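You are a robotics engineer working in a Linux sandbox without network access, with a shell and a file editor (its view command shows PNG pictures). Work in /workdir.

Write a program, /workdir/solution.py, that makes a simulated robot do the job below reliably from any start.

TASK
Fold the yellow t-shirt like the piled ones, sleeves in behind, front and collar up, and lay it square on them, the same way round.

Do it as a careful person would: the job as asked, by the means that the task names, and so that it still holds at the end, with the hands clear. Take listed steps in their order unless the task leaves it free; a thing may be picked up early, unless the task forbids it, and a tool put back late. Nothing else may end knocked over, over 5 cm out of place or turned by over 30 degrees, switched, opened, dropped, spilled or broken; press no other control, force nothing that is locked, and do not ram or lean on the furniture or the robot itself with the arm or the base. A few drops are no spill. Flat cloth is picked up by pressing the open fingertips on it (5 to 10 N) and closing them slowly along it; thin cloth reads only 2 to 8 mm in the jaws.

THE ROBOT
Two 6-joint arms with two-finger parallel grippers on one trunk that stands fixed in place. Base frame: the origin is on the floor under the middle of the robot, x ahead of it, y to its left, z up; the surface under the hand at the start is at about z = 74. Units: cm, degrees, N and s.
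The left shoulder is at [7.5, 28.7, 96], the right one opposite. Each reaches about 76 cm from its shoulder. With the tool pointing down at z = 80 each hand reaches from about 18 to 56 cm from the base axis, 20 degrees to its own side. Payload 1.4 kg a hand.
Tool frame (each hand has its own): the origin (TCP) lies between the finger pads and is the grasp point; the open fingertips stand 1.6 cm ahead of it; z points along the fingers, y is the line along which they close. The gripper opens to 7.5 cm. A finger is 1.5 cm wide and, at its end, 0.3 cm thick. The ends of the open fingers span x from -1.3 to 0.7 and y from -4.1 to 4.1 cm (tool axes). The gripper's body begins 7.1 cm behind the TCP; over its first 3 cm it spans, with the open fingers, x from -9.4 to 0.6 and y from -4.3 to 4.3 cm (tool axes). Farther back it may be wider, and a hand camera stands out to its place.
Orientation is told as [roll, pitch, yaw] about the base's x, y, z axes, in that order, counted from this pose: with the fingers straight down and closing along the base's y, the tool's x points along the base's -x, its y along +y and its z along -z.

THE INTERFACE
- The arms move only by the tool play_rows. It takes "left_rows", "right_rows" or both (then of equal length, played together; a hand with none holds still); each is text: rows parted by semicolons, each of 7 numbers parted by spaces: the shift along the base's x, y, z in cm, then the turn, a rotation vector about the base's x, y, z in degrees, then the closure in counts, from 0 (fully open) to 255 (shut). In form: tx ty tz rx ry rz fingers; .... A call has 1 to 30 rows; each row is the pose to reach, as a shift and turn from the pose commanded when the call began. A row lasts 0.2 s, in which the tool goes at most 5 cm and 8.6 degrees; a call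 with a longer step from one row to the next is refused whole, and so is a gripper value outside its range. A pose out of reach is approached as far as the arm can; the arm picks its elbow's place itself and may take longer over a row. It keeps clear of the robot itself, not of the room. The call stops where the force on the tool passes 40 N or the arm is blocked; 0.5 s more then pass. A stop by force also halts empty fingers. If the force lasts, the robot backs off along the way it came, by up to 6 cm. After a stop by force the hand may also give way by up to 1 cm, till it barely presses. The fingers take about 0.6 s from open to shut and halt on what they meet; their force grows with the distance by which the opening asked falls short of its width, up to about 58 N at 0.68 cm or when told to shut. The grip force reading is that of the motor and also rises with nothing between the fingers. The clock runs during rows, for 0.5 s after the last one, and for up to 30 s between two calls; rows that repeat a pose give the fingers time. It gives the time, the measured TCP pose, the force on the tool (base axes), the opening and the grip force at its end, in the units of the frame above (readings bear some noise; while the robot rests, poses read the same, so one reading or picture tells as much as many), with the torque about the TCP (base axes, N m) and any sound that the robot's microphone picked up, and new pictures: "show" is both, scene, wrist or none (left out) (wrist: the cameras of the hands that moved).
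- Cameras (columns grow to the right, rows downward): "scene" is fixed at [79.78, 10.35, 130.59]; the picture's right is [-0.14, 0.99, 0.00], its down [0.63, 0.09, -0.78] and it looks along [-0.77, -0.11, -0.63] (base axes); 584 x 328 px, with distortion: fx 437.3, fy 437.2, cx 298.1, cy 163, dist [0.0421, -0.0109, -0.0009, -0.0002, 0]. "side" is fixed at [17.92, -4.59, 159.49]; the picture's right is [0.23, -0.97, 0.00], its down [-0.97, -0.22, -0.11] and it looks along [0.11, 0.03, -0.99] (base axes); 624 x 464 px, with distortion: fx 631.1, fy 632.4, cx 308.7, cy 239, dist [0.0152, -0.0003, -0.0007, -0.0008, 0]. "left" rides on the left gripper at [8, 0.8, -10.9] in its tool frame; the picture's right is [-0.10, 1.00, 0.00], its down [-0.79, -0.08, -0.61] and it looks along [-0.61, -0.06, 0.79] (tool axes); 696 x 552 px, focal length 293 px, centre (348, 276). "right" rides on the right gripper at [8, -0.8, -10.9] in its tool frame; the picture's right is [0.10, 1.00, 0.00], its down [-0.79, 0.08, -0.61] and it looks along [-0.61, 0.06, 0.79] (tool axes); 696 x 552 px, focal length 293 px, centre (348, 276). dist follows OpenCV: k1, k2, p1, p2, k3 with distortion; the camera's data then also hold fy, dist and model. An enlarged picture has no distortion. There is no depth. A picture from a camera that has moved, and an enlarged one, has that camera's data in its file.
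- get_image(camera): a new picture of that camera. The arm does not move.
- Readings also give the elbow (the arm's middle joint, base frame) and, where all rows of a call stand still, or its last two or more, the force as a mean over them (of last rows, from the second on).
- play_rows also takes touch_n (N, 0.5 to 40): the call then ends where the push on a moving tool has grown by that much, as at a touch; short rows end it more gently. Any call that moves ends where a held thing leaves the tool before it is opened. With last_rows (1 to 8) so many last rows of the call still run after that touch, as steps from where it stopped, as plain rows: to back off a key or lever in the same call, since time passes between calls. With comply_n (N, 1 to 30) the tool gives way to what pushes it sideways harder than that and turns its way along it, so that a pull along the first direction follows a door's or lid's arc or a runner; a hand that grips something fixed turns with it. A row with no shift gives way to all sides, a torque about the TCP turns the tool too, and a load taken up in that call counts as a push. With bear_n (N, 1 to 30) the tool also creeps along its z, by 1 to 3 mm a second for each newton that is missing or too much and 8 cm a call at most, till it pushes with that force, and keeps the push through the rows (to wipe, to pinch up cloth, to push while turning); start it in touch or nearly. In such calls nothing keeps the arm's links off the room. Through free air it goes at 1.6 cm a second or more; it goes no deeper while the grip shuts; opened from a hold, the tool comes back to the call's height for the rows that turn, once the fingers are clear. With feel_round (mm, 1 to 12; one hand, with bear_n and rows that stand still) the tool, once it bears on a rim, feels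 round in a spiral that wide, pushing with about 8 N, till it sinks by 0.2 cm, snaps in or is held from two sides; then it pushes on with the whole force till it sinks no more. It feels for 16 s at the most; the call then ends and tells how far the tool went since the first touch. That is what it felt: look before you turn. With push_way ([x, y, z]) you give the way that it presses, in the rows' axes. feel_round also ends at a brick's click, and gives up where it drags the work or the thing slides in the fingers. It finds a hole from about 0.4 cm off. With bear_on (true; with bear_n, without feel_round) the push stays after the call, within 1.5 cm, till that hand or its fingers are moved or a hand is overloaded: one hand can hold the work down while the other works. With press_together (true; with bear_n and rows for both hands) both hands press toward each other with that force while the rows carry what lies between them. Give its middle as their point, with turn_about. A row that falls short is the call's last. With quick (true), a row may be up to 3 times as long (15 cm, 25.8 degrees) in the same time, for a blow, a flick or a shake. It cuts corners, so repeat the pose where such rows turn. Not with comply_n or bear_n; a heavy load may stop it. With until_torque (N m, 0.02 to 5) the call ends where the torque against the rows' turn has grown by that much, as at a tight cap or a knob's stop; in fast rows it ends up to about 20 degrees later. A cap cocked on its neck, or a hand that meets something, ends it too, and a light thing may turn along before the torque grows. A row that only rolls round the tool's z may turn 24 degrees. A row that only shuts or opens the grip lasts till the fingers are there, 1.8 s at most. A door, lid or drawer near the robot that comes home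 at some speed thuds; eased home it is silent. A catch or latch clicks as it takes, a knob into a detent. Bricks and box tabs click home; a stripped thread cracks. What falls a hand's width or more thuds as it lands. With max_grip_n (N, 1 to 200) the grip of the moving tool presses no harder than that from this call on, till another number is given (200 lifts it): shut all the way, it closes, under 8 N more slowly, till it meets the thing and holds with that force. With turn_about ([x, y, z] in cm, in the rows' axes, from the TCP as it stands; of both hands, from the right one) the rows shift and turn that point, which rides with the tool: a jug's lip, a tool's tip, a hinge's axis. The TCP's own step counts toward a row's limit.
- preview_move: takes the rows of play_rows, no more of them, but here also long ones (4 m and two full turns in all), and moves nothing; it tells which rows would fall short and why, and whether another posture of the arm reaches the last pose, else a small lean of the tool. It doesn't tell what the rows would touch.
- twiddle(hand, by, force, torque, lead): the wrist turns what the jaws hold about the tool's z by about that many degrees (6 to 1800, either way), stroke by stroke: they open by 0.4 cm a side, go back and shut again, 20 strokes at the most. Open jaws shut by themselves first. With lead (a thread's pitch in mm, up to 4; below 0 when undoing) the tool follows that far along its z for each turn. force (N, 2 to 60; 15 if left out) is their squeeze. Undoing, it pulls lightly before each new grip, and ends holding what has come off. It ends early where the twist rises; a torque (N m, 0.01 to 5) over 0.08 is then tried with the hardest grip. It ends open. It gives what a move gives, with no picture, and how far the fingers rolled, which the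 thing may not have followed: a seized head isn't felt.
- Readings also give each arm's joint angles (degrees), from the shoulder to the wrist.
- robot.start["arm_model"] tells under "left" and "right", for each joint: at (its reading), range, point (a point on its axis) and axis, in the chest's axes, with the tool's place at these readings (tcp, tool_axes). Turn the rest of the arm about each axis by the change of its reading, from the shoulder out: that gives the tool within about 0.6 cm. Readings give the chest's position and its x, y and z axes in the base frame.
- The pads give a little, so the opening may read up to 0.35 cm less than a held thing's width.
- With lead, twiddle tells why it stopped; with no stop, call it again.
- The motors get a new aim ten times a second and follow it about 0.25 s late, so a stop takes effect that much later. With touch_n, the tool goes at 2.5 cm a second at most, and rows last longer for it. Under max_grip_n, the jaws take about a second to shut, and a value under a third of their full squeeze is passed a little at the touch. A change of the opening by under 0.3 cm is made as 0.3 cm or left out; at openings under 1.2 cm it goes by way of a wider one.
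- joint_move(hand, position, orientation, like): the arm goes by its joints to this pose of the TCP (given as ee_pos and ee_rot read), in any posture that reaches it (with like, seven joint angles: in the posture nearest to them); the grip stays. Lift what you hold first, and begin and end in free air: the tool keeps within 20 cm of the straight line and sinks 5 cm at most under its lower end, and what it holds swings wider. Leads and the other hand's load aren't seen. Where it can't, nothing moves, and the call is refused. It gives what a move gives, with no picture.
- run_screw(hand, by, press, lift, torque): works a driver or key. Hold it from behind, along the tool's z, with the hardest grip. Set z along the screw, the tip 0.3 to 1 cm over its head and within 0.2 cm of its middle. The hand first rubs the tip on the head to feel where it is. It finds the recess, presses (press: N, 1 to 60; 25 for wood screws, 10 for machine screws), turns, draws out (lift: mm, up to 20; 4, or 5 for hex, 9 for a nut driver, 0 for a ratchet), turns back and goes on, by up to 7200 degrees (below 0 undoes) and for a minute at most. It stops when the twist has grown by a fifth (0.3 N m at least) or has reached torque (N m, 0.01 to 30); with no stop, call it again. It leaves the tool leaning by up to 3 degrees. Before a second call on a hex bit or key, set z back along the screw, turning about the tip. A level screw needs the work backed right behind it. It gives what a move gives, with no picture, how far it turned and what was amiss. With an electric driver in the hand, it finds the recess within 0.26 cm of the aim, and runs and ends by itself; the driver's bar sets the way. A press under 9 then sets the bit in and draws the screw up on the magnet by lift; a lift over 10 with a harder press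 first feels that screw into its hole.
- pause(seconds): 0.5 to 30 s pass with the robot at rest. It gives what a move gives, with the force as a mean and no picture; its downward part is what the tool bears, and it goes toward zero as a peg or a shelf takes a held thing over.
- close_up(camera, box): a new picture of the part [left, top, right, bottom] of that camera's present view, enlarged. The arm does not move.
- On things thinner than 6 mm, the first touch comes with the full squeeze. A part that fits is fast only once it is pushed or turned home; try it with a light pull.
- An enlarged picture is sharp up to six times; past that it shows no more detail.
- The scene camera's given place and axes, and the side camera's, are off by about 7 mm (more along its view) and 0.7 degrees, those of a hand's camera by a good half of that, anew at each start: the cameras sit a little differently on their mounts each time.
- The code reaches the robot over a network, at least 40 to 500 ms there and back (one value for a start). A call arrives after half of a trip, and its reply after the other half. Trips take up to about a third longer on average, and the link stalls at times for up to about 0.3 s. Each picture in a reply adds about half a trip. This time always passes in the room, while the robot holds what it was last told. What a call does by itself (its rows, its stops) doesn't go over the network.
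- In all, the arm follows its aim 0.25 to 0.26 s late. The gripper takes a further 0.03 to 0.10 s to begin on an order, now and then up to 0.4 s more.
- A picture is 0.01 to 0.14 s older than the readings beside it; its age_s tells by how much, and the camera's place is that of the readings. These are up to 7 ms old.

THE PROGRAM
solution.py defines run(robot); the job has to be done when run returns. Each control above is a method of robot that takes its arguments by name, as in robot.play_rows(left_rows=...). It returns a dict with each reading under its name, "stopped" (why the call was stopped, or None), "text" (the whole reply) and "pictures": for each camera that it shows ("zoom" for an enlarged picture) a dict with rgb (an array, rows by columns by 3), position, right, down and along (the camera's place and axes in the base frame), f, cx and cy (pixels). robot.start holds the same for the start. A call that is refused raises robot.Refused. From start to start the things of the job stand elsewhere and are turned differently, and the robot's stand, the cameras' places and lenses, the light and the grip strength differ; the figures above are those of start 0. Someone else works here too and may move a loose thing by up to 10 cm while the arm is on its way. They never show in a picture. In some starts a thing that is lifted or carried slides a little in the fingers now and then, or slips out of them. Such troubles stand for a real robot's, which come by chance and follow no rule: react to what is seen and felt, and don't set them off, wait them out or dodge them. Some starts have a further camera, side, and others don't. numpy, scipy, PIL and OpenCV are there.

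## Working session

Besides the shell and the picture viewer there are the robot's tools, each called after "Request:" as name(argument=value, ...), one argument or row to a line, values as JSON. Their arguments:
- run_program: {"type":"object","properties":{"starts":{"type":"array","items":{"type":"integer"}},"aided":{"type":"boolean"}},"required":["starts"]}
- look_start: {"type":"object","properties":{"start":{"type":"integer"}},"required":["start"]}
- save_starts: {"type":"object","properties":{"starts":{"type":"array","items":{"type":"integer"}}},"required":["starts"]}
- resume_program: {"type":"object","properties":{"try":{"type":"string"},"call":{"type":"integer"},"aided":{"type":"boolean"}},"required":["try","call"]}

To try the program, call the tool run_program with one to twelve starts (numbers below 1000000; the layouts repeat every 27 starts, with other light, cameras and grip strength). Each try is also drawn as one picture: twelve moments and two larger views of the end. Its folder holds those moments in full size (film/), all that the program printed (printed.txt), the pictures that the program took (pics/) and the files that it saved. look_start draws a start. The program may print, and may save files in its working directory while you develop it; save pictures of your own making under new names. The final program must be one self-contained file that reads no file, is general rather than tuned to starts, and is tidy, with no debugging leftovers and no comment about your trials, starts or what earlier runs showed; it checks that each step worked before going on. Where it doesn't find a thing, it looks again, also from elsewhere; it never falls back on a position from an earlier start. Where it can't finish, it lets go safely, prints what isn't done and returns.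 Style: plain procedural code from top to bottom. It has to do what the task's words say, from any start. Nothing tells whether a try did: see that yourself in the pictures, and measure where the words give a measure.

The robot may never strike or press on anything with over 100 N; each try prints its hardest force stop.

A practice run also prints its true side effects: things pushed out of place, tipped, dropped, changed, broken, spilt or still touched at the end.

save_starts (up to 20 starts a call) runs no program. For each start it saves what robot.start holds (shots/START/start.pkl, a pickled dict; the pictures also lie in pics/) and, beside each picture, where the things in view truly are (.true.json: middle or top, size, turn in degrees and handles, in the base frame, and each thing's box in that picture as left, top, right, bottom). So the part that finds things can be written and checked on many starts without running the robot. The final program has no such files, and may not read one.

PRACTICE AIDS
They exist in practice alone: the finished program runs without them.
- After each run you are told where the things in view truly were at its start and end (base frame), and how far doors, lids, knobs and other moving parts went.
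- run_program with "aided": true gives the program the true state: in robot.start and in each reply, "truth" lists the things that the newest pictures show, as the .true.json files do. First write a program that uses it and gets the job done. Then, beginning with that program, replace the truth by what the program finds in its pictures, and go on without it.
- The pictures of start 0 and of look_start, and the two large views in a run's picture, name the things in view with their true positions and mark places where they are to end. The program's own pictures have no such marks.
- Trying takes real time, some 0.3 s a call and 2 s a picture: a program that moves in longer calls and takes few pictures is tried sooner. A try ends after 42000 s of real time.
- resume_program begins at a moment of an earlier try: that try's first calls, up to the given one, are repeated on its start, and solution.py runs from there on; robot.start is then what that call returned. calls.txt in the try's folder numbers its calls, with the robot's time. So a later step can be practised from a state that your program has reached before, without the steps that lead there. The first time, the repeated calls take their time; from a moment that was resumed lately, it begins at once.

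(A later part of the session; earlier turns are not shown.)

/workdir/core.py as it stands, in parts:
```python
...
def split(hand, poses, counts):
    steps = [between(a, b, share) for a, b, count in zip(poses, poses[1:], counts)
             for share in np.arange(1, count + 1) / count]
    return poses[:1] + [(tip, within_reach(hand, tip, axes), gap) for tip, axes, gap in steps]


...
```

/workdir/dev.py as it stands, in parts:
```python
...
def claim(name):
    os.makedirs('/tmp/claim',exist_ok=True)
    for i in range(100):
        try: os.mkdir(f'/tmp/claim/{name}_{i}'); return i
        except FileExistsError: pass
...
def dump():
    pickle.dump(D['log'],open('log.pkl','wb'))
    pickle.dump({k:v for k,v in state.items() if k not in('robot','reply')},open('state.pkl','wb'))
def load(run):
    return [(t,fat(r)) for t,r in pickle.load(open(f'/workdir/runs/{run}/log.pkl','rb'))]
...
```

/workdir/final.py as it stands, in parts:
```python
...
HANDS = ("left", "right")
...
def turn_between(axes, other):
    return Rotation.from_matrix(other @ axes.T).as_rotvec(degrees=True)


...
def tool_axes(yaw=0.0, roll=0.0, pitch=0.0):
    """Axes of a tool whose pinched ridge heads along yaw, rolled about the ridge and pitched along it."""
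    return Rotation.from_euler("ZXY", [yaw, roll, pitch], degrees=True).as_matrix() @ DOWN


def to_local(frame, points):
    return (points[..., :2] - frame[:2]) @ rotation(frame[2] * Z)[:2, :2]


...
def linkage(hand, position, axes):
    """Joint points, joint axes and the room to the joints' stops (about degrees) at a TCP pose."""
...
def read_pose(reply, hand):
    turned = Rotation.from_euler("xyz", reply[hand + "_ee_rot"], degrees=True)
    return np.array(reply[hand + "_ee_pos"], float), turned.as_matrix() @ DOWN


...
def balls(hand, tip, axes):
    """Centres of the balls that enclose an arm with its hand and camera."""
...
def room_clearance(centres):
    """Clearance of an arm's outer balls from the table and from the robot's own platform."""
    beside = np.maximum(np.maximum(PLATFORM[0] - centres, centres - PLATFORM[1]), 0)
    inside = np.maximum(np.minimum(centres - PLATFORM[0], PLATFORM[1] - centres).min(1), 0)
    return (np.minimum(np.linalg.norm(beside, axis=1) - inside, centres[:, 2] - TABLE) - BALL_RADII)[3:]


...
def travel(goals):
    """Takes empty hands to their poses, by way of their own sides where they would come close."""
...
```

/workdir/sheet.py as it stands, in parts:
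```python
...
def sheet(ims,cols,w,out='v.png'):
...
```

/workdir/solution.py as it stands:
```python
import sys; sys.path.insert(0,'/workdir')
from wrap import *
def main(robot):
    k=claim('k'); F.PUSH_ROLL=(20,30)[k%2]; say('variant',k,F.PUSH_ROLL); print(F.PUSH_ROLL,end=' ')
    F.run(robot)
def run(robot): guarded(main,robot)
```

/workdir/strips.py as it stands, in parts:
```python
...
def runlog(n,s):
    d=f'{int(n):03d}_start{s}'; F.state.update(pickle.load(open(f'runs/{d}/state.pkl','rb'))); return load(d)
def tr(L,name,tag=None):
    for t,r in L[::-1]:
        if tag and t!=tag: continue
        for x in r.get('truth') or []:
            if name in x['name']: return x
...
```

View /workdir/v2.png

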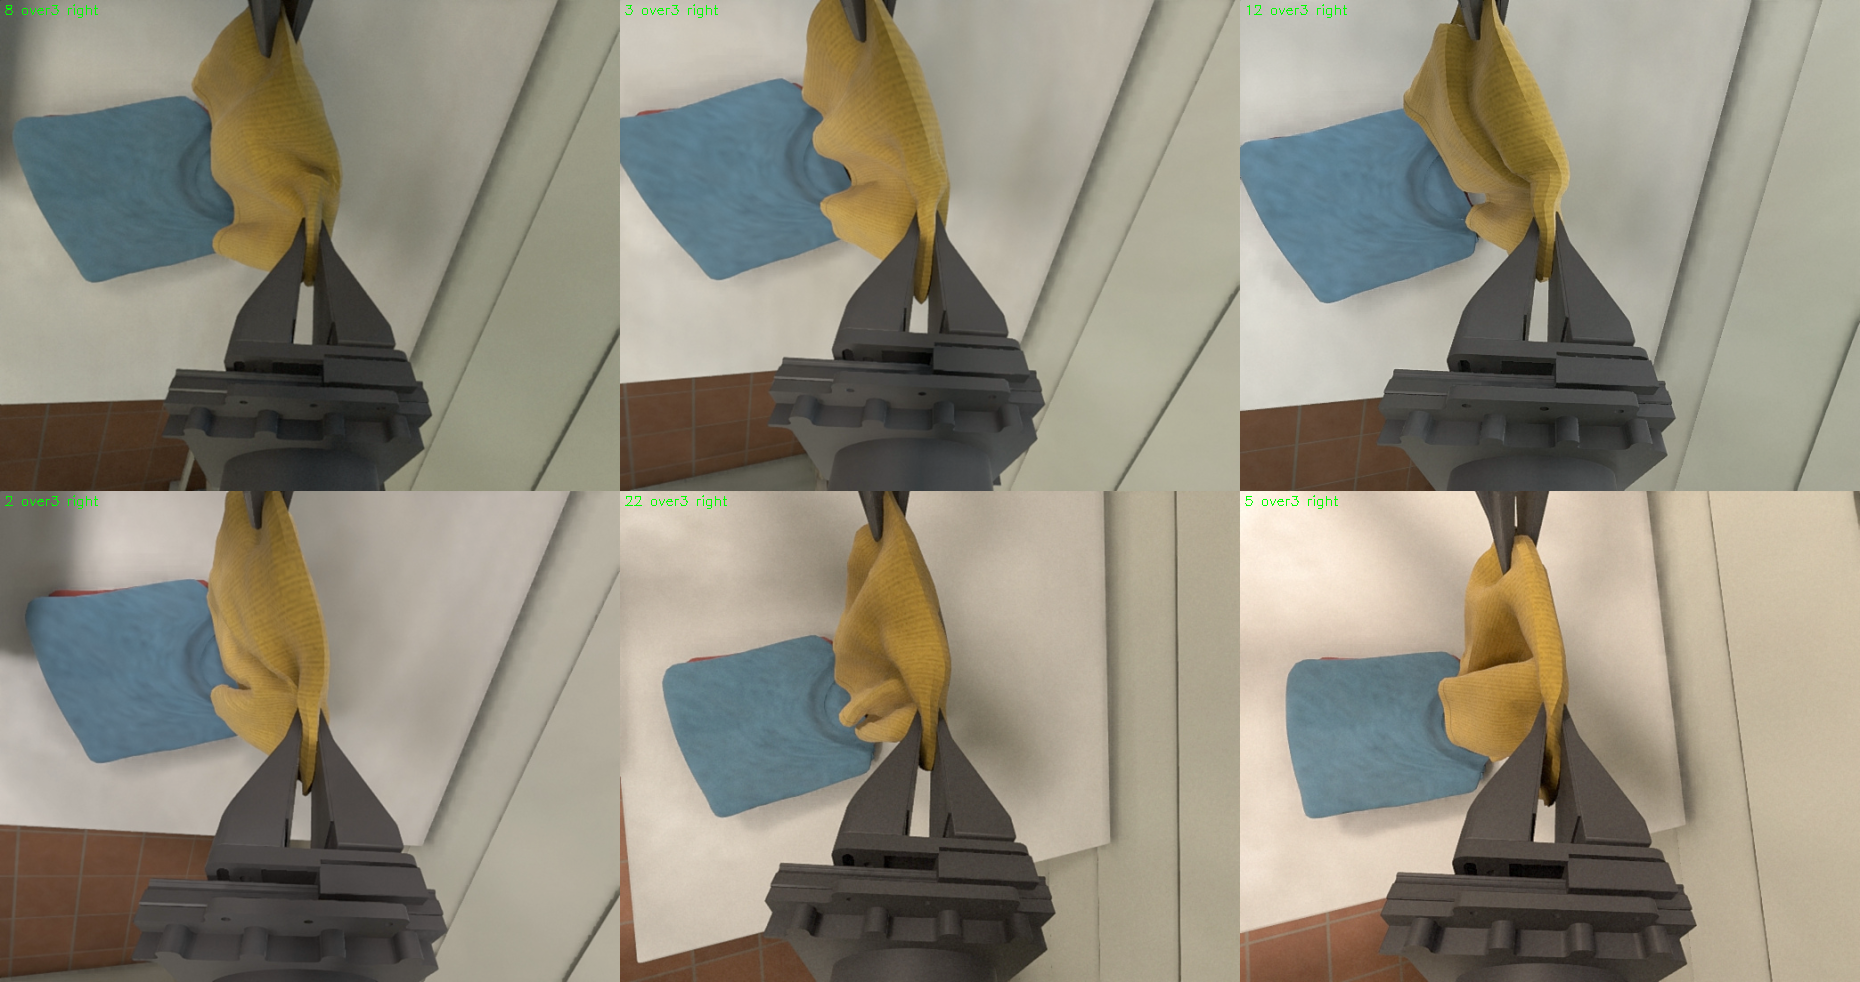

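```bash
cd /workdir && cat flaps.py | head -40; cat two.py; python3 - <<'E'
from strips import *
np.set_printoptions(precision=1,suppress=True,linewidth=200)
L=runlog(18,8)
for tag in ('survey','after1','after2','after3'):
    print(tag,tr(L,'yellow',tag))
E
grep -A12 'way2_1\] play' runs/018_start8/trace.txt | cut -c1-170 | head -30
```

```text
import sys,re
from ortho import *
np.set_printoptions(precision=1,suppress=True,linewidth=200)
n,runs=sys.argv[1].split(':')
for s in runs.split(','):
    L=runlog(n,s); T=open(f'runs/{int(n):03d}_start{s}/trace.txt').read(); print(s)
    loc=re.findall(r'located \[(.*?)\] \[(.*?)\] (\S+)',T)
    for tag,l in zip(('after1','after2'),loc):
        t=tr(L,'yellow',tag); f=np.array(l[0].split(),float); e=np.array([float(x) for x in re.findall(r'-?\d+\.?\d*',l[1].replace('float64',''))])
        c=to_local(f,np.array(t['own_corners']+[t['neck']]))
        print('  ',tag,'edges',e,'hem',c[0],c[1],'slv',c[2],c[3],'neck',c[4],'top',t['top_z'])
    t=tr(L,'yellow','after3')
    if t:
        B=tr(L,'blue'); f=np.r_[B['centre'][:2],B['yaw']+90]; c=to_local(f,np.array(t['own_corners']+[t['neck']]))
        print('   end hem',c[0],c[1],'slv',c[2],c[3],'neck',c[4],'top',t['top_z'],'box',to_local(f,np.array(t['corners'])).ravel())
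import sys,re
from strips import *
ims=[]; tag=sys.argv[1]
for a in sys.argv[3:]:
    n,ss=a.split(':')
    for s in ss.split(','):
        L=runlog(n,s); vs=views(L,tag)[-2:]; T=open(f'runs/{int(n):03d}_start{s}/trace.txt').read()
        m=re.findall(r'located \[(.*?)\] \[(.*?), (.*?)\]',T)[-1]; f=np.array(m[0].split(),float)
        rr=[r for t,r in L if t==tag][-1]; Y=tr([(tag,rr)],'yellow')
        for v in vs:
            im=ortho(v,f,75,-3,43,14,10)
            for e in m[1:]: cv2.line(im,(int(140-10*float(e)),0),(int(140-10*float(e)),460),(0,255,0),1)
            if Y:
                p=F.to_local(f,np.array(Y['neck'])); cv2.circle(im,(int(140-10*p[1]),int(430-10*p[0])),3,(0,0,255),-1)
            ims.append((im,f'{s} {v["hand"]}'))
sheet.sheet(ims,int(sys.argv[2]),1900//int(sys.argv[2]))
survey {'name': 'yellow t-shirt', 'centre': [41.8, -1.7, 74.2], 'corners': [[19.8, -14.6, 74.2], [49.4, -25.7, 74.3], [54.2, 20.1, 74.3], [23.0, 15.4, 74.2]], 'top_z': 74.9, 'own_corners': [[23.0, 15.4, 74.2], [19.8, -14.6, 74.2], [49.4, -25.7, 74.3], [54.2, 20.1, 74.3]], 'lies_open': 1.0, 'neck': [59.7, -3.6, 74.2]}
after1 {'name': 'yellow t-shirt', 'centre': [41.7, -4.0, 74.5], 'corners': [[21.5, -11.9, 76.1], [56.9, -16.7, 74.3], [53.6, 14.0, 74.4], [22.3, 8.8, 74.2]], 'top_z': 76.1, 'own_corners': [[22.4, 8.8, 75.3], [21.7, -5.4, 74.2], [52.9, -1.8, 74.1], [53.6, 14.0, 74.4]], 'lies_open': 0.73, 'neck': [58.7, -8.6, 74.2]}
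after2 {'name': 'yellow t-shirt', 'centre': [41.9, -4.2, 74.8], 'corners': [[21.5, -10.4, 74.2], [57.6, -14.1, 75.0], [59.3, 1.9, 74.2], [22.9, 7.2, 75.3]], 'top_z': 76.7, 'own_corners': [[21.7, 3.7, 74.2], [22.2, -4.7, 74.1], [53.4, -3.6, 75.0], [49.1, -6.3, 74.5]], 'lies_open': 0.54, 'neck': [59.2, -5.5, 74.2]}
after3 {'name': 'yellow t-shirt', 'centre': [33.2, -37.1, 79.4], 'corners': [[22.7, -33.9, 81.0], [28.6, -46.7, 79.2], [45.1, -42.2, 77.6], [35.0, -24.2, 79.4]], 'top_z': 82.1, 'own_corners': [[36.5, -25.4, 78.8], [41.7, -39.3, 78.4], [38.5, -33.5, 78.6], [37.1, -38.7, 79.4]], 'lies_open': 0.3, 'neck': [42.3, -32.0, 78.2]}
#48 [way2_1] play_rows n=5 t=87.4 real=1225
    l tip=[23.58 -3.9  82.57] rot=[-20.8   1.7  -9.4] F=[0.4, -0.3, -1.5] gap=0.31 g=37.0
    r tip=[54.34 -7.13 82.31] rot=[  0.1 -24.5  -9.3] F=[6.4, 4.1, 0.1] gap=0.31 g=36.8
#49 [way2_1] play_rows n=4 t=88.9 real=1275
    l tip=[22.93 -9.94 88.61] rot=[-25.6   2.4  -9.9] F=[-1.6, 2.8, -0.2] gap=0.31 g=37.0
    r tip=[ 53.93 -13.09  87.98] rot=[  3.8 -24.  -10.4] F=[4.9, 2.2, -0.5] gap=0.31 g=36.7
#50 [way2_2] play_rows n=7 t=91.1 real=1347
    l tip=[23.37 -1.55 80.5 ] rot=[-26.6   2.7  -8.2] F=[3.4, -2.4, -1.8] gap=0.31 g=37.0
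    r tip=[54.06 -4.94 80.55] rot=[ -6.6 -25.2  -4.5] F=[-6.4, -4.1, -0.2] gap=0.31 g=36.6
#51 [way2_2] play_rows n=6 t=93.1 real=1430
    l tip=[24.13  4.85 75.19] rot=[-19.6   2.6  -8.4] F=[-1.3, 0.4, 1.7] gap=0.31 g=36.4
    r tip=[55.14  1.62 75.24] rot=[  0.2 -29.7  -7.3] F=[1.7, 0.8, 8.1] gap=0.31 g=37.0
#52 [open2] play_rows n=6 t=95.3 real=1491
    l tip=[24.23  5.69 77.76] rot=[-18.7   2.8  -8.5] F=[-0.5, -0.7, -2.0] gap=3.36 g=0.1
    r tip=[54.59  2.34 77.18] rot=[  2.1 -29.5  -8. ] F=[7.2, 4.6, -1.5] gap=3.44 g=0.0
#53 [open2] play_rows n=5 t=97.1 real=1495
```

```bash
cd /workdir && cat > slv.py <<'E'
import sys,re,glob
from strips import *
np.set_printoptions(precision=1,suppress=True,linewidth=220,formatter={'float':lambda x:f'{x:5.1f}'})
for a in sys.argv[1:]:
    n,_,ss=a.partition(':')
    for s in (ss.split(',') if ss else [d.split('start')[1] for d in sorted(glob.glob(f'runs/{int(n):03d}_start*'))]):
        d=f'runs/{int(n):03d}_start{s}'
        try: L=pickle.load(open(d+'/log.pkl','rb'))
        except Exception: continue
        T=open(d+'/trace.txt').read(); loc=re.findall(r'located \[(.*?)\] \[(.*?), (.*?)\]',T); out=f'{n}:{s:>3}'
        for tag,l in zip(('after1','after2'),loc):
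            t=tr(L,'yellow',tag)
            if not t: continue
            f=np.array(l[0].split(),float); c=F.to_local(f,np.array(t['own_corners']+[t['neck']])); c-=c[4]-[38.7,0]
            out+=f" |{tag[-1]} e{float(l[1]):5.1f}" +(f"{float(l[2]):4.1f} hemL{c[0,1]:5.1f}" if tag=='after2' else '')+f" hemR{c[1,1]:5.1f} slR{c[2]}"+(f" slL{c[3]}" if tag=='after2' else '')+f" top{t['top_z']-74:4.1f}"
        t=tr(L,'yellow','after3'); B=tr(L,'blue','after3')
        if t and B:
            f=np.r_[B['centre'][:2],B['yaw']+90]; c=F.to_local(f,np.array(t['own_corners']+[t['neck']])); k=F.to_local(f,np.array(t['corners']))
            out+=f" |3 nk{c[4,1]:5.1f} hem{c[:2,1]} sl{c[2:4,1]} ext{np.array([k[:,1].max(),k[:,1].min()])}"
        print(out)
E
python3 slv.py 018 016 014 013 | cut -c1-250
```

```text
018: 10 |1 e -5.3 hemR  1.1 slR[ 31.9   4.2] top 3.8
018: 12 |1 e -6.5 hemR  1.7 slR[ 33.0   5.2] top 2.2 |2 e -6.5 8.4 hemL  0.3 hemR -2.2 slR[ 32.6   3.4] slL[ 32.9  -3.7] top 2.7 |3 nk -0.2 hem[  5.1  -2.1] sl[  0.3  -0.3] ext[ 10.2 -10.3]
018: 13 |1 e -6.3 hemR  0.7 slR[ 31.9   7.6] top 2.0 |2 e -6.4 8.3 hemL  2.6 hemR -2.1 slR[ 31.9   6.0] slL[ 32.4  -4.4] top 2.8
018: 16 |1 e -6.9 hemR -1.3 slR[ 31.3   6.5] top 2.3 |2 e -6.6 8.4 hemL  2.3 hemR -2.1 slR[ 31.6   5.3] slL[ 31.8  -4.8] top 2.7
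018: 19 |1 e -6.6 hemR -1.6 slR[ 30.8   7.7] top 2.2 |2 e -6.6 9.4 hemL  5.0 hemR -1.0 slR[ 30.8   6.2] slL[ 32.4  -3.0] top 3.0 |3 nk -2.9 hem[  2.3  -5.8] sl[ -3.5  -2.6] ext[  7.8 -10.0]
018:  2 |1 e -6.3 hemR  0.4 slR[ 32.4   3.1] top 2.1 |2 e -6.4 9.3 hemL -1.3 hemR -3.2 slR[ 32.2   1.4] slL[ 31.4  -2.7] top 2.5 |3 nk -0.9 hem[  1.3  -6.0] sl[  0.4  -2.5] ext[  8.6 -10.4]
018: 20 |1 e -7.1 hemR -2.0 slR[ 30.6   6.4] top 2.1 |2 e -6.5 9.4 hemL  4.2 hemR -2.0 slR[ 30.9   5.4] slL[ 31.0  -4.4] top 2.6 |3 nk -0.2 hem[  2.6   2.1] sl[ -1.9  -3.2] ext[  8.9  -7.6]
018: 22 |1 e -6.4 hemR -1.5 slR[ 28.2   5.5] top 2.1 |2 e -6.0 9.0 hemL  2.7 hemR -1.0 slR[ 27.9   5.9] slL[ 33.3  -2.3] top 3.0 |3 nk -1.2 hem[  3.7  -2.9] sl[  0.9  -1.5] ext[  8.4  -7.7]
018: 25 |1 e -6.3 hemR  0.4 slR[ 32.9   6.3] top 2.5 |2 e -6.2 9.2 hemL -1.2 hemR -2.7 slR[ 32.6   3.2] slL[ 33.5  -2.7] top 2.5 |3 nk  0.2 hem[  3.4   0.9] sl[  2.1   0.0] ext[  9.7  -9.4]
018:  3 |1 e -6.6 hemR -4.0 slR[ 31.7   6.2] top 2.2 |2 e -7.0 9.3 hemL  1.7 hemR -6.9 slR[ 31.3  -0.9] slL[ 32.9  -4.1] top 2.9 |3 nk -1.3 hem[  3.1  -7.0] sl[ -0.6  -3.0] ext[  8.5 -10.6]
018:  5 |1 e -6.9 hemR -2.6 slR[ 30.4   6.8] top 2.0 |2 e -6.8 9.7 hemL  4.0 hemR -1.4 slR[ 30.5   5.8] slL[ 31.3  -3.1] top 2.2 |3 nk -2.1 hem[  1.8  -1.6] sl[ -2.4  -2.1] ext[  7.9  -9.2]
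018:  8 |1 e -6.5 hemR -0.3 slR[ 32.3   6.2] top 2.1 |2 e -6.5 9.9 hemL  5.4 hemR -2.9 slR[ 32.7   1.3] slL[ 28.7  -1.8] top 2.7 |3 nk -0.6 hem[  8.1  -6.6] sl[  0.0  -3.8] ext[  9.9 -10.8]
016: 10
016: 11 |1 e -6.5 hemR -0.3 slR[ 32.1   6.0] top 1.8 |2 e -6.4 8.5 hemL  0.0 hemR -1.7 slR[ 32.5   5.2] slL[ 32.1  -2.9] top 3.0 |3 nk  0.9 hem[  3.9  -2.3] sl[  3.5  -4.5] ext[  8.5  -8.6]
016: 12 |1 e -6.3 hemR  2.2 slR[ 32.3   4.7] top 2.6 |2 e -6.610.0 hemL  0.0 hemR -0.7 slR[ 32.0   2.9] slL[ 32.7  -3.8] top 3.3
016: 14 |1 e -7.0 hemR -2.3 slR[ 30.0   6.3] top 1.9 |2 e -6.610.6 hemL  1.6 hemR -3.3 slR[ 30.8   4.0] slL[ 32.2  -5.1] top 2.7 |3 nk  0.1 hem[  5.3  -2.2] sl[ -1.1  -4.6] ext[  8.7  -8.8]
016: 15 |1 e -6.3 hemR  0.1 slR[ 31.5   7.4] top 2.1 |2 e -8.0 8.3 hemL  1.8 hemR -3.6 slR[ 32.2   2.1] slL[ 30.6  -4.1] top 2.6 |3 nk -1.1 hem[  1.1  -4.1] sl[  2.1  -5.3] ext[  7.3  -9.5]
016: 21 |1 e -7.2 hemR -1.6 slR[ 29.8   7.7] top 2.3 |2 e -6.410.7 hemL  2.8 hemR -2.0 slR[ 29.7   5.7] slL[ 32.4  -3.3] top 3.2 |3 nk -1.6 hem[  3.6  -2.3] sl[  1.3  -2.2] ext[  8.9  -8.2]
016: 25 |1 e -6.6 hemR  0.6 slR[ 32.5   6.3] top 2.2 |2 e -5.030.0 hemL  0.3 hemR -4.0 slR[ 32.2  -5.2] slL[ 28.7  -1.3] top 2.9 |3 nk  2.3 hem[  4.7  -3.5] sl[ -4.3  -0.2] ext[  7.0  -9.7]
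016: 26 |1 e -6.7 hemR  1.4 slR[ 32.3   6.0] top 1.9 |2 e -6.9 8.5 hemL  0.2 hemR -2.3 slR[ 32.4   3.7] slL[ 32.7  -4.6] top 2.6 |3 nk -0.8 hem[  3.1  -3.3] sl[  1.0  -2.8] ext[  9.4 -10.2]
016:  3 |1 e -6.7 hemR  0.6 slR[ 32.3   6.0] top 2.1 |2 e -6.5 7.6 hemL  0.4 hemR -0.9 slR[ 32.7   5.7] slL[ 32.2  -2.0] top 2.9 |3 nk -0.9 hem[  0.4  -4.2] sl[ -0.6  -7.0] ext[  6.8 -10.2]
016:  6 |1 e -6.3 hemR  0.7 slR[ 31.8   7.3] top 2.1 |2 e -7.210.0 hemL  2.6 hemR -0.8 slR[ 31.6   7.1] slL[ 31.5  -3.7] top 2.4 |3 nk -1.9 hem[  3.2  -1.3] sl[  2.6  -3.0] ext[  7.0  -9.2]
016:  7 |1 e -6.5 hemR  0.5 slR[ 32.7   5.8] top 2.4 |2 e -6.430.0 hemL  1.8 hemR -0.6 slR[ 30.6   1.9] slL[ 29.9   3.6] top 3.2 |3 nk -0.9 hem[  0.9  -2.3] sl[ -0.7   2.4] ext[  8.5  -9.9]
016:  8 |1 e -6.6 hemR  0.6 slR[ 32.1   5.7] top 2.0 |2 e -6.5 8.9 hemL  1.5 hemR -0.6 slR[ 32.1   5.1] slL[ 29.0  -1.3] top 2.7 |3 nk -1.8 hem[  1.4  -5.5] sl[ -2.0  -3.4] ext[  6.7 -11.5]
014: 10
014: 11 |1 e -6.0 hemR  0.6 slR[ 31.7   6.0] top 2.3 |2 e -7.810.5 hemL  0.6 hemR -7.7 slR[ 30.8  -0.9] slL[ 33.1  -5.0] top 2.5 |3 nk  1.5 hem[  2.8  -7.2] sl[ -3.4  -1.2] ext[ 10.6  -9.6]
014: 12 |1 e -6.7 hemR  1.3 slR[ 32.7   5.8] top 2.0 |2 e -7.4 8.8 hemL -1.6 hemR -4.0 slR[ 33.2   1.4] slL[ 32.8  -5.6] top 3.0 |3 nk -2.1 hem[  3.5  -4.8] sl[ -2.2  -4.5] ext[  7.5 -11.2]
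014: 14 |1 e -7.6 hemR -2.2 slR[ 30.2   7.1] top 1.8 |2 e -7.9 7.8 hemL  1.6 hemR -3.4 slR[ 31.4   4.4] slL[ 31.4  -6.4] top 2.7 |3 nk  1.4 hem[ 10.0  -0.8] sl[  2.7  -4.9] ext[ 10.8  -7.6]
014: 15 |1 e -6.4 hemR  1.0 slR[ 31.4   7.5] top 1.9 |2 e -8.4 9.5 hemL  3.1 hemR -5.6 slR[ 31.5   1.7] slL[ 31.4  -5.6] top 1.9 |3 nk  0.7 hem[ 10.7  -3.5] sl[  1.5   4.3] ext[ 11.5  -9.7]
014: 21 |1 e-30.0 hemR -1.6 slR[ 29.5   8.0] top 2.0 |2 e -6.830.0 hemL -0.2 hemR -7.7 slR[ 29.4   2.2] slL[ 32.7  -4.6] top 2.8 |3 nk  2.8 hem[ 11.3  -4.2] sl[  3.1   2.3] ext[ 13.0  -9.0]
014: 25 |1 e -6.9 hemR  0.6 slR[ 32.8   5.6] top 2.2 |2 e -6.930.0 hemL  1.1 hemR -2.9 slR[ 31.9   2.8] slL[ 33.4  -3.6] top 2.4 |3 nk  2.1 hem[  5.6  -3.0] sl[  1.6   3.9] ext[ 12.3  -7.7]
014: 26 |1 e -6.9 hemR  0.4 slR[ 32.1   5.8] top 2.1 |2 e -8.810.6 hemL -0.2 hemR -8.8 slR[ 32.0  -4.3] slL[ 33.1  -5.1] top 3.1 |3 nk  0.8 hem[  2.0  -6.8] sl[-11.3   2.0] ext[ 10.3 -14.9]
014:  3 |1 e -6.4 hemR  1.1 slR[ 31.5   7.8] top 2.0 |2 e -7.1 9.1 hemL  0.7 hemR -2.3 slR[ 31.8   3.9] slL[ 32.0  -4.8] top 2.7 |3 nk -1.0 hem[  2.1  -5.3] sl[  0.6  -3.9] ext[  8.0 -10.2]
014:  6 |1 e -7.5 hemR -1.1 slR[ 31.0   7.3] top 1.9 |2 e -7.710.0 hemL  2.6 hemR -4.7 slR[ 31.2   3.2] slL[ 32.0  -4.9] top 2.6 |3 nk  0.2 hem[  2.1  -5.6] sl[ -2.8  -4.3] ext[  8.9  -9.8]
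014:  7 |1 e -6.7 hemR  0.7 slR[ 32.9   6.1] top 2.3 |2 e -6.530.0 hemL  2.9 hemR -5.9 slR[ 32.5  -4.4] slL[ 29.0  -0.2] top 2.5 |3 nk  3.6 hem[  6.3  -5.8] sl[ -2.1   3.9] ext[ 10.0  -9.8]
014:  8 |1 e -6.4 hemR  1.1 slR[ 32.1   6.3] top 2.0 |2 e -8.210.8 hemL  0.6 hemR -7.1 slR[ 31.3  -2.7] slL[ 31.8  -5.0] top 2.2 |3 nk -3.5 hem[  5.6  -9.5] sl[ -6.5   3.1] ext[  8.8 -10.9]
013:  0
013:  1
013: 12
013: 17
013: 18
013: 19
013: 20
013: 22
013: 23
013: 24
013:  4
013:  9
```

```bash
cd /workdir && python3 - <<'E'
import cv2,sheet,glob
ims=[]
for n in (13,16):
    for c in ('scene','side'):
        im=cv2.imread(f'shots/{n}/pics/000_{c}.png')
        if im is not None: ims.append((im,f'{n} {c}'))
for f in sorted(glob.glob('runs/018_start16/film/*'))[-2:]: ims.append((cv2.imread(f),f[-10:]))
sheet.sheet(ims,2,900)
E
cat coll3.py; cat runs/008_start0/solution.py | head -50; grep -B3 -A6 "robot's body" runs/018_start16/trace.txt | cut -c1-330 | head -50; grep -l "inner" runs/*/solution.py | head -3; grep -h "inner, end\|inner *=" final_v?.py exp*.py core.py steps.py | head
```

```text
import pickle,re,numpy as np,final as F
np.set_printoptions(precision=1,suppress=True,linewidth=170)
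S=[]
for s in (0,27,54):
    for side,P,A,t in pickle.load(open(f'runs/008_start{s}/prev.pkl','rb')):
        m=re.findall(r'row (\d+): the arm would meet the other arm',t)
        if m:
            r=min(map(int,m))
            if r>1: S.append((side,True,P[r-1],A,P[r-2]))
        elif 'every row' in t: S.append((side,False,P[-1],A,None))
def balls(h,tip,A,ext):
    B=F.balls(h,tip,A); pts,ax,_=F.linkage(h,tip-A@F.TIP,A)
    return np.vstack([B[:15],pts[4]-ext[0]*ax[4]+ext[2]*F.unit(pts[3]-pts[4])])
def cl(P,A,ext):
    R=np.r_[F.BALL_RADII[:15],ext[1]]; a,b=(balls(h,P[h],A[h],ext) for h in F.HANDS)
    d=np.linalg.norm(a[:,None]-b,axis=2)-R[:,None]-R; return d.min(),np.unravel_index(d.argmin(),d.shape)
if __name__=='__main__':
  for ext in ((0,0,0),(5,4,0),(6,4,0),(7,4,0),(6,4.5,1),(7,3.5,0),(8,3.5,0)):
    for side in (0,1):
        hit=np.array([cl(P,A,ext)[0] for sd,c,P,A,_ in S if c and sd==side]); free=np.array([cl(Q or P,A,ext)[0] for sd,c,P,A,Q in S if sd==side])
        print(ext,side,len(hit),'hit',np.percentile(hit,[0,10,50,90,97,100]),'free',np.percentile(free,[0,3,10,50]))
  for sd,c,P,A,_ in S:
    if c and cl(P,A,(6,4,0))[0]>4: print(sd,cl(P,A,(6,4,0)),P)
import sys; sys.path.insert(0,'/workdir')
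from steps import *
from dev import *
import re
def run(robot):
    k=claim('c'); rng=np.random.default_rng(k); begin(robot)
    move(both(30,0,24,90)); aim=state['aim']; out=[]; t0=time.time()
    def ok(h,p,A): return linkage(h,p-A@TIP,A)[2]>3
    while time.time()-t0<240 and len(out)<400:
        side=rng.random()<.25
        if side:
            x=rng.uniform(28,56); y=rng.uniform(-15,10); z=rng.uniform(74.5,95); hd=rng.uniform(-15,25); r=rng.uniform(-10,30)
            A={h:turn(Z,hd)@turn(Y,-r)@tool_axes(-SIDE[h]*90,-rng.uniform(10,45)) for h in HANDS}
            lat=turn(Z,hd)@Y; c=np.array([x,y,z])
            P=[{h:c+SIDE[h]*lat*d for h in HANDS} for d in np.linspace(16,1,26)]
        else:
            y=rng.uniform(-15,15); z=rng.uniform(74.5,90); hd=rng.uniform(-15,15); xn=rng.uniform(21,34)
            A={'left':turn(Z,hd)@turn(X,rng.uniform(-35,20))@tool_axes(0,rng.uniform(-45,-10)),'right':turn(Z,hd)@turn(X,rng.uniform(-20,35))@tool_axes(0,rng.uniform(-10,25))}
            n=np.array([xn,y,z]); f=n+turn(Z,hd)@X*rng.uniform(24,34)
            P=[{'left':f+Y*d*.5,'right':n-Y*d} for d in np.linspace(16,-9,26)]
        good=[all(ok(h,p[h],A[h]) for h in HANDS) for p in P]
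        if not all(good[:14]): continue
        P=P[:(good+[False]).index(False)]
        rows={h+'_rows':';'.join(' '.join('%.3f'%v for v in np.r_[p[h]-A[h]@TIP-aim[h][0],Rotation.from_matrix(A[h]@aim[h][1].T).as_rotvec(degrees=True)])+' 150' for p in P) for h in HANDS}
        try: r=robot.preview_move(**rows)
        except robot.Refused as e: say('refused',e); continue
        if len(out)<4: say({k:v for k,v in r.items() if k!='pictures'})
        out.append((side,P,A,r['text']))
    pickle.dump(out,open('prev.pkl','wb')); print(len(out))
#83 [way3_3] play_rows n=7 t=171.1 real=3316
    l tip=[ 21.74 -27.53  83.22] rot=[  27.8  -60.9 -107. ] F=[-1.3, 3.3, 2.3] gap=0.76 g=43.9
    r tip=[ 24.47 -35.43  81.95] rot=[ 28.7  48.5 -49.5] F=[-0.6, 3.1, 1.6] gap=0.63 g=44.8
    ! left hand out of reach, approached as far as the arm can: row 4 (row 4: the arm would meet the robot's body; short by 0.7 cm and 3.0 degrees)
#84 [way3_3] pause n=0 t=172.5 real=3437
    l tip=[ 21.64 -27.35  82.95] rot=[  27.3  -60.1 -106.8] F=[-0.99, 4.09, 1.68] gap=0.76 g=44.0
    r tip=[ 24.42 -35.47  81.93] rot=[ 29.5  48.1 -48.4] F=[-1.17, 2.51, 1.91] gap=0.63 g=45.2
#85 [way3_3] play_rows n=5 t=173.6 real=3512
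    l tip=[ 21.64 -27.35  82.95] rot=[  27.3  -60.1 -106.8] F=[-1.3, 3.7, 1.4] gap=0.76 g=43.3
    r tip=[ 24.33 -35.67  81.69] rot=[ 30.   48.  -47.9] F=[-1.3, 2.8, 3.0] gap=0.63 g=45.1
    ! left hand out of reach, approached as far as the arm can: row 1 (row 1: the arm would meet the robot's body; short by 0.4 cm and 2.0 degrees)
#86 [way3_3] pause n=0 t=175.0 real=3608
    l tip=[ 21.64 -27.36  82.95] rot=[  27.3  -60.1 -106.9] F=[-0.86, 3.42, 1.24] gap=0.76 g=43.9
    r tip=[ 24.35 -35.7   81.64] rot=[ 30.   47.9 -47.7] F=[-1.22, 2.54, 1.84] gap=0.63 g=45.3
#87 [way3_3] play_rows n=5 t=176.1 real=3685
    l tip=[ 21.63 -27.37  82.95] rot=[  27.3  -60.1 -106.9] F=[-0.5, 3.0, 2.3] gap=0.76 g=43.4
    r tip=[ 24.28 -35.89  81.34] rot=[ 30.   47.9 -47.3] F=[-1.7, 2.9, 1.6] gap=0.63 g=44.9
    ! left hand out of reach, approached as far as the arm can: row 1 (row 1: the arm would meet the robot's body; short by 0.4 cm and 2.0 degrees)
#88 [way3_3] pause n=0 t=177.5 real=3794
    l tip=[ 21.63 -27.38  82.95] rot=[  27.3  -60.1 -106.9] F=[-0.85, 2.63, 1.09] gap=0.76 g=43.8
    r tip=[ 24.24 -35.89  81.35] rot=[ 30.   48.  -47.2] F=[-1.23, 2.92, 1.75] gap=0.63 g=44.7
FOLLOW FAILED
#89 [way3_3] play_rows n=2 t=178.8 real=3889
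    l tip=[ 21.63 -27.38  82.95] rot=[  27.3  -60.1 -106.9] F=[0.4, 2.1, 1.5] gap=0.76 g=44.1
    r tip=[ 24.14 -35.86  81.19] rot=[ 30.   48.4 -47.1] F=[-1.1, 3.0, 1.4] gap=0.63 g=45.4
    ! left hand out of reach, approached as far as the arm can: row 2 (row 2: the arm would meet the robot's body; short by 0.4 cm and 0.0 degrees)
#90 [way3_3] pause n=0 t=180.2 real=3984
    l tip=[ 21.62 -27.38  82.95] rot=[  27.3  -60.1 -106.9] F=[-0.72, 2.46, 1.64] gap=0.76 g=43.9
    r tip=[ 24.14 -35.84  81.19] rot=[ 30.   48.4 -47.1] F=[-0.05, 1.26, 1.66] gap=0.63 g=45.7
#91 [open3] play_rows n=6 t=182.4 real=4039
    l tip=[ 21.29 -26.03  84.71] rot=[  27.6  -59.3 -107.6] F=[1.5, -4.4, -1.9] gap=3.53 g=0.0
    r tip=[ 24.3  -37.19  82.97] rot=[ 30.   45.4 -47.6] F=[-0.1, -0.2, -2.3] gap=3.46 g=0.1
    inner, end = -0.9 * height, drag - SIDE_GAP / 2
    inner, end = -0.9 * height, drag - SIDE_GAP / 2
    inner, end = -0.9 * height, drag - SIDE_GAP / 2
    inner = np.vstack([on_plane(view, pixels_of(view["shirt"]), z) for view in views])
    outward, inner, end = side * turn(Z, frame[2]) @ Y, -0.9 * height, drag - SIDE_GAP / 2
```

View /workdir/v.png

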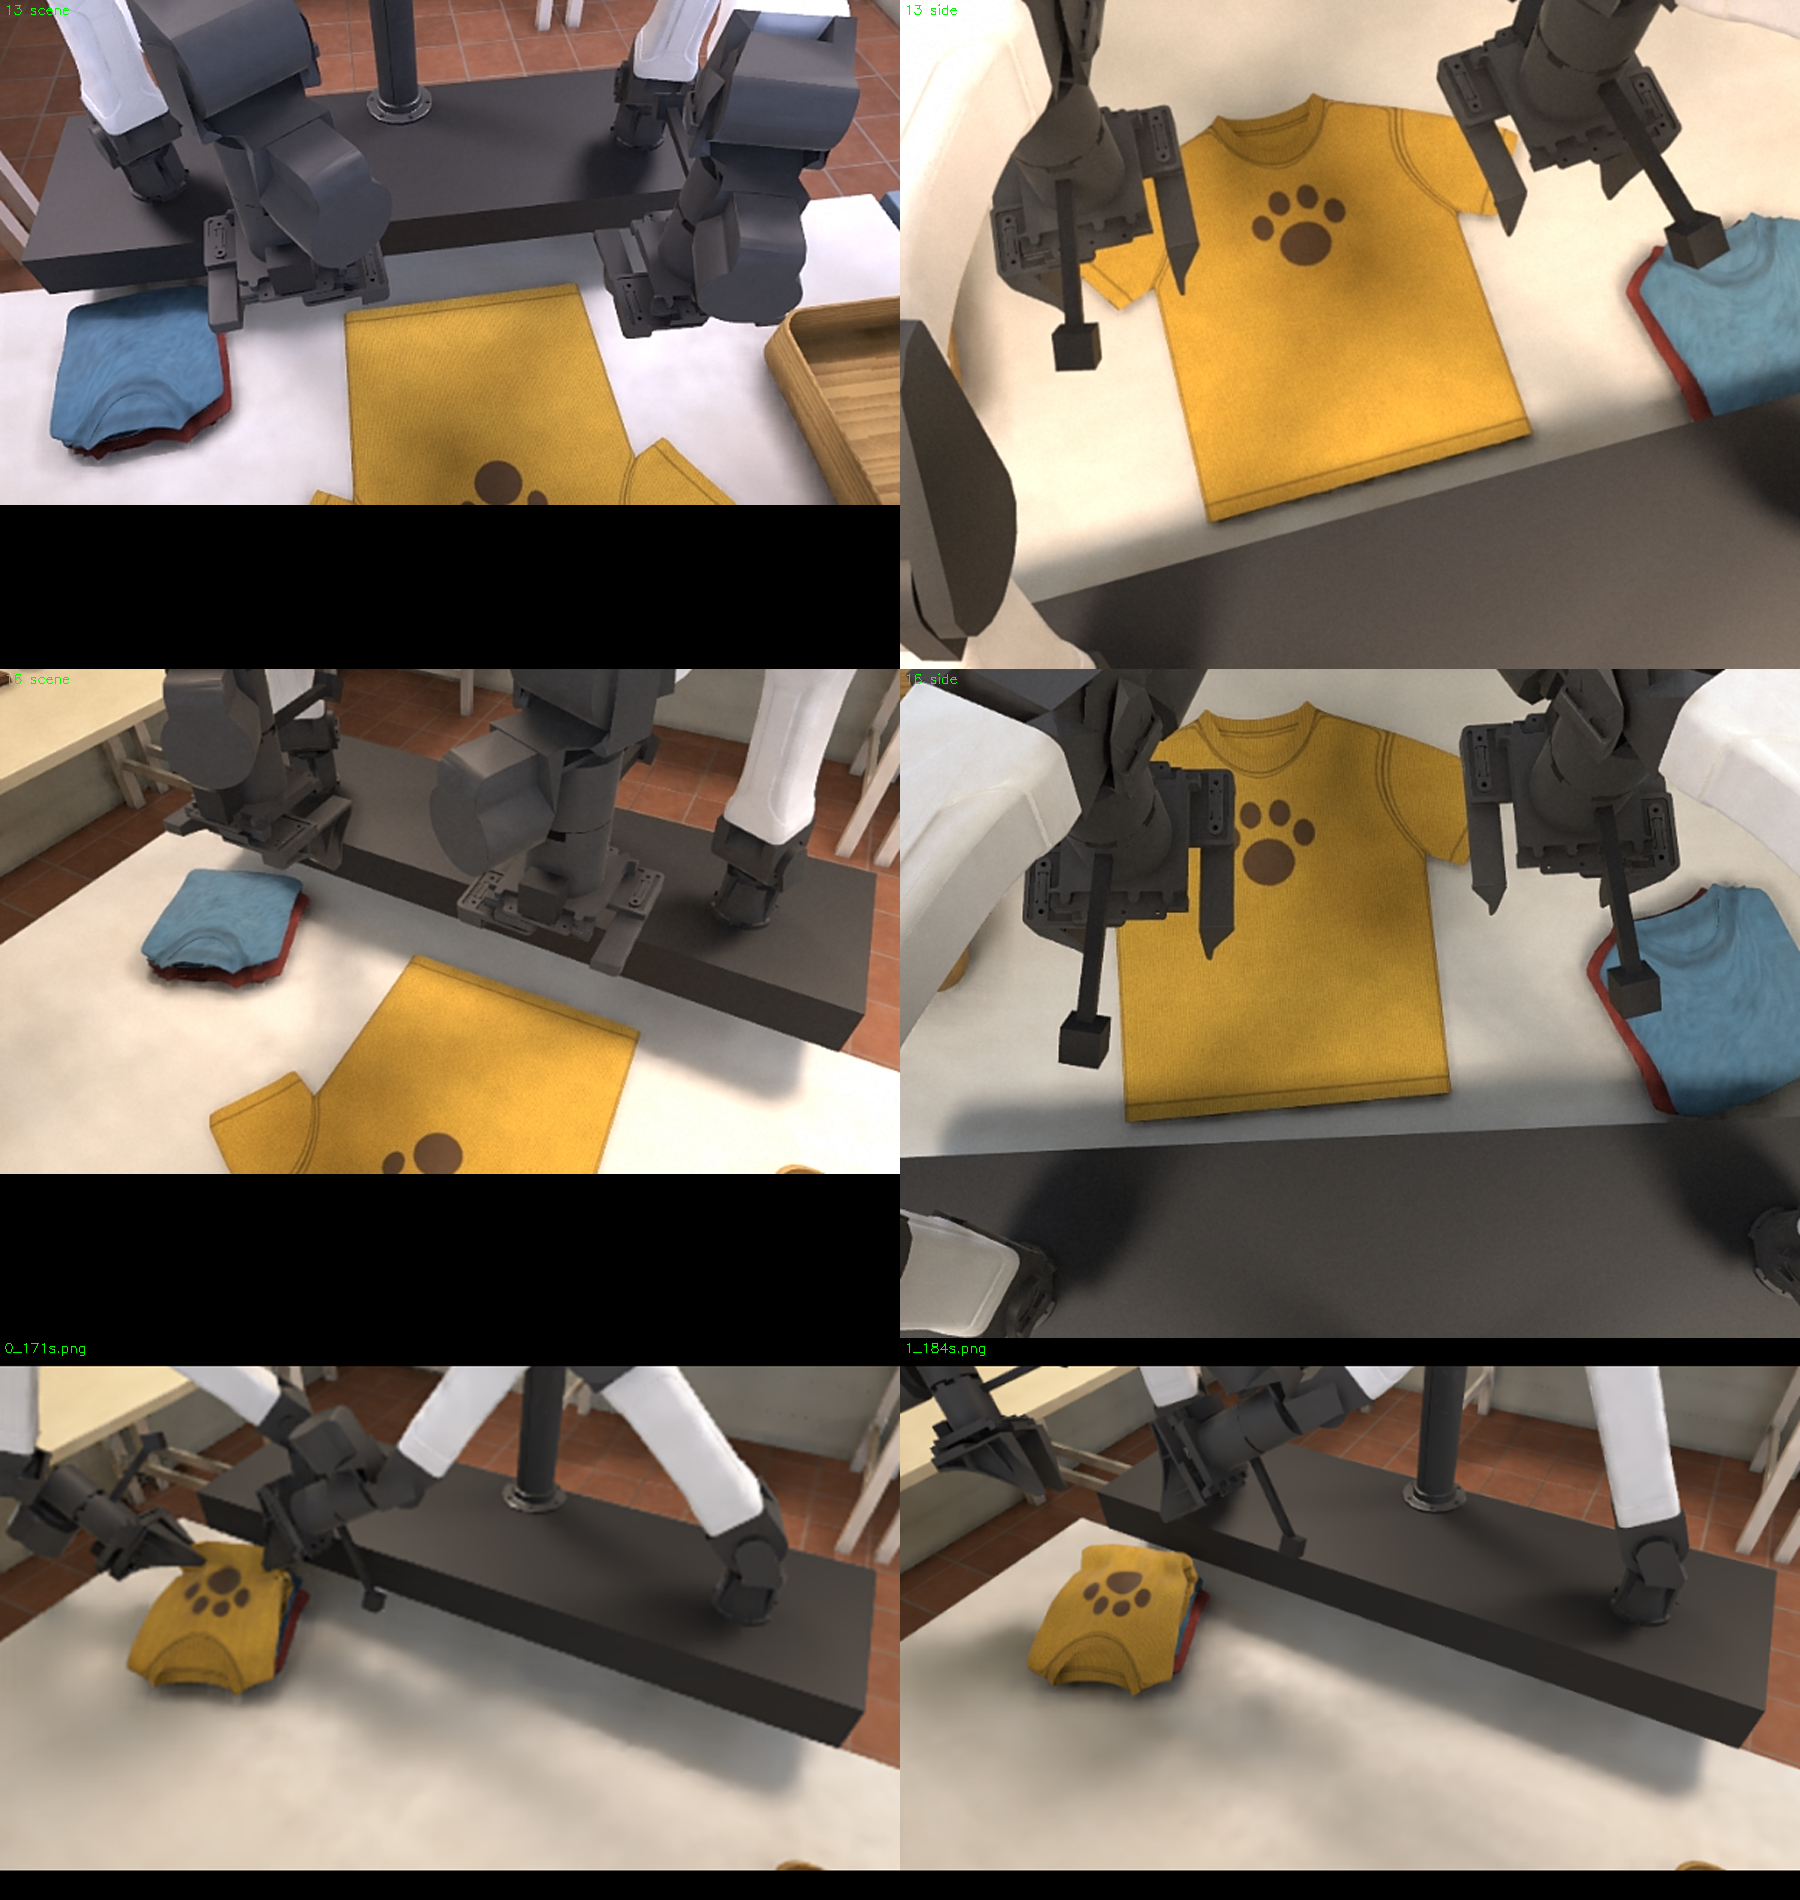

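```bash
cd /workdir && cat > solution.py <<'E'
import sys; sys.path.insert(0,'/workdir')
import final as F, numpy as np, pickle, time
from dev import claim
def run(robot):
    k=claim('l'); rng=np.random.default_rng(k); S=F.state
    S.update(robot=robot, reply=robot.start, errors={h: np.zeros(18) for h in F.HANDS}, aim={h: F.read_pose(robot.start, h) for h in F.HANDS}, gap={h: F.OPEN for h in F.HANDS})
    h=F.HANDS[k%2]
    if h=='left': F.travel({'right':(np.array([25,-65,105.]),F.tool_axes(-60),7.5)}); F.travel({'left':(np.array([36,-20,90.]),F.tool_axes(-80,0,-45),7.5)})
    else: F.travel({'left':(np.array([34,30,97.]),F.tool_axes(-60),7.5),'right':(np.array([36,-34,90.]),F.tool_axes(-80,0,30),7.5)})
    aim=S['aim'][h]; out=[]; t0=time.time()
    while time.time()-t0<280 and len(out)<600:
        y=rng.uniform(-42,-16); z=rng.uniform(79,88)
        ang=[rng.uniform(-130,-60),rng.uniform(-45,20),rng.uniform(-75,-20)] if h=='left' else [rng.uniform(-110,-30),rng.uniform(-40,20),rng.uniform(5,65)]
        A=F.tool_axes(*ang); P=[np.array([x,y,z]) for x in np.linspace(29,11.6,30)]
        good=[F.linkage(h,p-A@F.TIP,A)[2].min()>3 for p in P]
        P=P[:(good+[False]).index(False)]
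        if len(P)<8 or F.room_clearance(F.balls(h,P[-1],A)).min()>3 or F.room_clearance(F.balls(h,P[0],A)).min()<2: continue
        rows={h+'_rows':';'.join(' '.join('%.3f'%v for v in np.r_[p-A@F.TIP-aim[0],F.turn_between(aim[1],A)])+' 200' for p in P)}
        try: r=robot.preview_move(**rows)
        except robot.Refused as e: continue
        out.append((h,P,A,ang,r['text']))
    pickle.dump(out,open('prev.pkl','wb')); print(len(out))
E
echo ok
```

```text
ok
```

Request:
run_program(
  starts=[13,16,0,27],
  aided=true,
)

```text
start 13: the program ran to its end; ended at 82 s after 318 calls; force stops 0; side effects: none; picture: runs/019_start13/film.png
truly, at the start (base frame, cm): yellow t-shirt middle [41.1, 5.0, 74.2], its own corners (two of the hem, then the upper outer ends) [[20.5, 20.0, 74.2], [20.7, -10.1, 74.2], [51.3, -17.9, 74.3], [51.0, 28.1, 74.3]], the middle of its top edge [59.1, 5.1, 74.2], 100% lying open; folded blue t-shirt middle [25.2, -32.8, 77.0], turned -84.0 degrees; folded red t-shirt middle [25.8, -32.0, 75.0], turned -87.0 degrees; washing basket middle [46.8, 49.8, 77.5], turned -90.0 degrees
truly, at the end (base frame, cm): yellow t-shirt middle [41.1, 5.0, 74.2], its own corners (two of the hem, then the upper outer ends) [[20.5, 20.0, 74.2], [20.7, -10.1, 74.2], [51.3, -17.9, 74.3], [51.0, 28.1, 74.3]], the middle of its top edge [59.1, 5.1, 74.2], 100% lying open; folded blue t-shirt middle [25.2, -32.8, 77.0], turned -84.0 degrees; folded red t-shirt middle [25.8, -32.0, 75.0], turned -87.0 degrees; washing basket middle [46.8, 49.8, 77.5], turned -90.0 degrees
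317

start 16: the program ran to its end; ended at 108 s after 241 calls; force stops 0; side effects: none; picture: runs/019_start16/film.png
truly, at the start (base frame, cm): yellow t-shirt middle [40.1, 10.1, 74.2], its own corners (two of the hem, then the upper outer ends) [[18.9, 24.2, 74.2], [20.3, -5.8, 74.2], [51.2, -12.4, 74.3], [49.1, 33.6, 74.3]], the middle of its top edge [58.1, 10.9, 74.2], 100% lying open; folded blue t-shirt middle [27.8, -30.3, 77.0], turned -69.0 degrees; folded red t-shirt middle [28.0, -29.2, 75.0], turned -71.0 degrees; washing basket middle [46.8, 49.8, 77.5], turned -90.0 degrees
truly, at the end (base frame, cm): yellow t-shirt middle [40.1, 10.1, 74.2], its own corners (two of the hem, then the upper outer ends) [[18.9, 24.2, 74.2], [20.3, -5.8, 74.2], [51.2, -12.4, 74.3], [49.1, 33.6, 74.3]], the middle of its top edge [58.1, 10.9, 74.2], 100% lying open; folded blue t-shirt middle [27.8, -30.3, 77.0], turned -69.0 degrees; folded red t-shirt middle [28.0, -29.2, 75.0], turned -71.0 degrees
239

start 0: the program ran to its end; ended at 62 s after 426 calls; force stops 0; side effects: none; picture: runs/019_start0/film.png
truly, at the start (base frame, cm): yellow t-shirt middle [40.6, 5.2, 74.2], its own corners (two of the hem, then the upper outer ends) [[19.6, 19.6, 74.2], [20.6, -10.5, 74.2], [51.5, -17.4, 74.3], [49.9, 28.6, 74.3]], the middle of its top edge [58.6, 5.8, 74.2], 100% lying open; folded blue t-shirt middle [37.0, -39.2, 77.0], turned -66.0 degrees; folded red t-shirt middle [37.2, -38.2, 75.0], turned -68.0 degrees
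truly, at the end (base frame, cm): yellow t-shirt middle [40.6, 5.2, 74.2], its own corners (two of the hem, then the upper outer ends) [[19.6, 19.6, 74.2], [20.6, -10.5, 74.2], [51.5, -17.4, 74.3], [49.9, 28.6, 74.3]], the middle of its top edge [58.6, 5.8, 74.2], 100% lying open; folded blue t-shirt middle [37.0, -39.2, 77.0], turned -66.0 degrees; folded red t-shirt middle [37.2, -38.2, 75.0], turned -68.0 degrees
424

start 27: the program ran to its end; ended at 66 s after 400 calls; force stops 0; side effects: none; picture: runs/019_start27/film.png
truly, at the start (base frame, cm): yellow t-shirt middle [40.6, 5.2, 74.2], its own corners (two of the hem, then the upper outer ends) [[19.6, 19.6, 74.2], [20.6, -10.5, 74.2], [51.5, -17.4, 74.3], [49.9, 28.6, 74.3]], the middle of its top edge [58.6, 5.8, 74.2], 100% lying open; folded blue t-shirt middle [37.0, -39.2, 77.0], turned -66.0 degrees; folded red t-shirt middle [37.2, -38.2, 75.0], turned -68.0 degrees; washing basket middle [46.8, 44.8, 77.5], turned -90.0 degrees
truly, at the end (base frame, cm): yellow t-shirt middle [40.6, 5.2, 74.2], its own corners (two of the hem, then the upper outer ends) [[19.6, 19.6, 74.2], [20.6, -10.5, 74.2], [51.5, -17.4, 74.3], [49.9, 28.6, 74.3]], the middle of its top edge [58.6, 5.8, 74.2], 100% lying open; folded blue t-shirt middle [37.0, -39.2, 77.0], turned -66.0 degrees; folded red t-shirt middle [37.2, -38.2, 75.0], turned -68.0 degrees; washing basket middle [46.8, 44.8, 77.5], turned -90.0 degrees
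399
```

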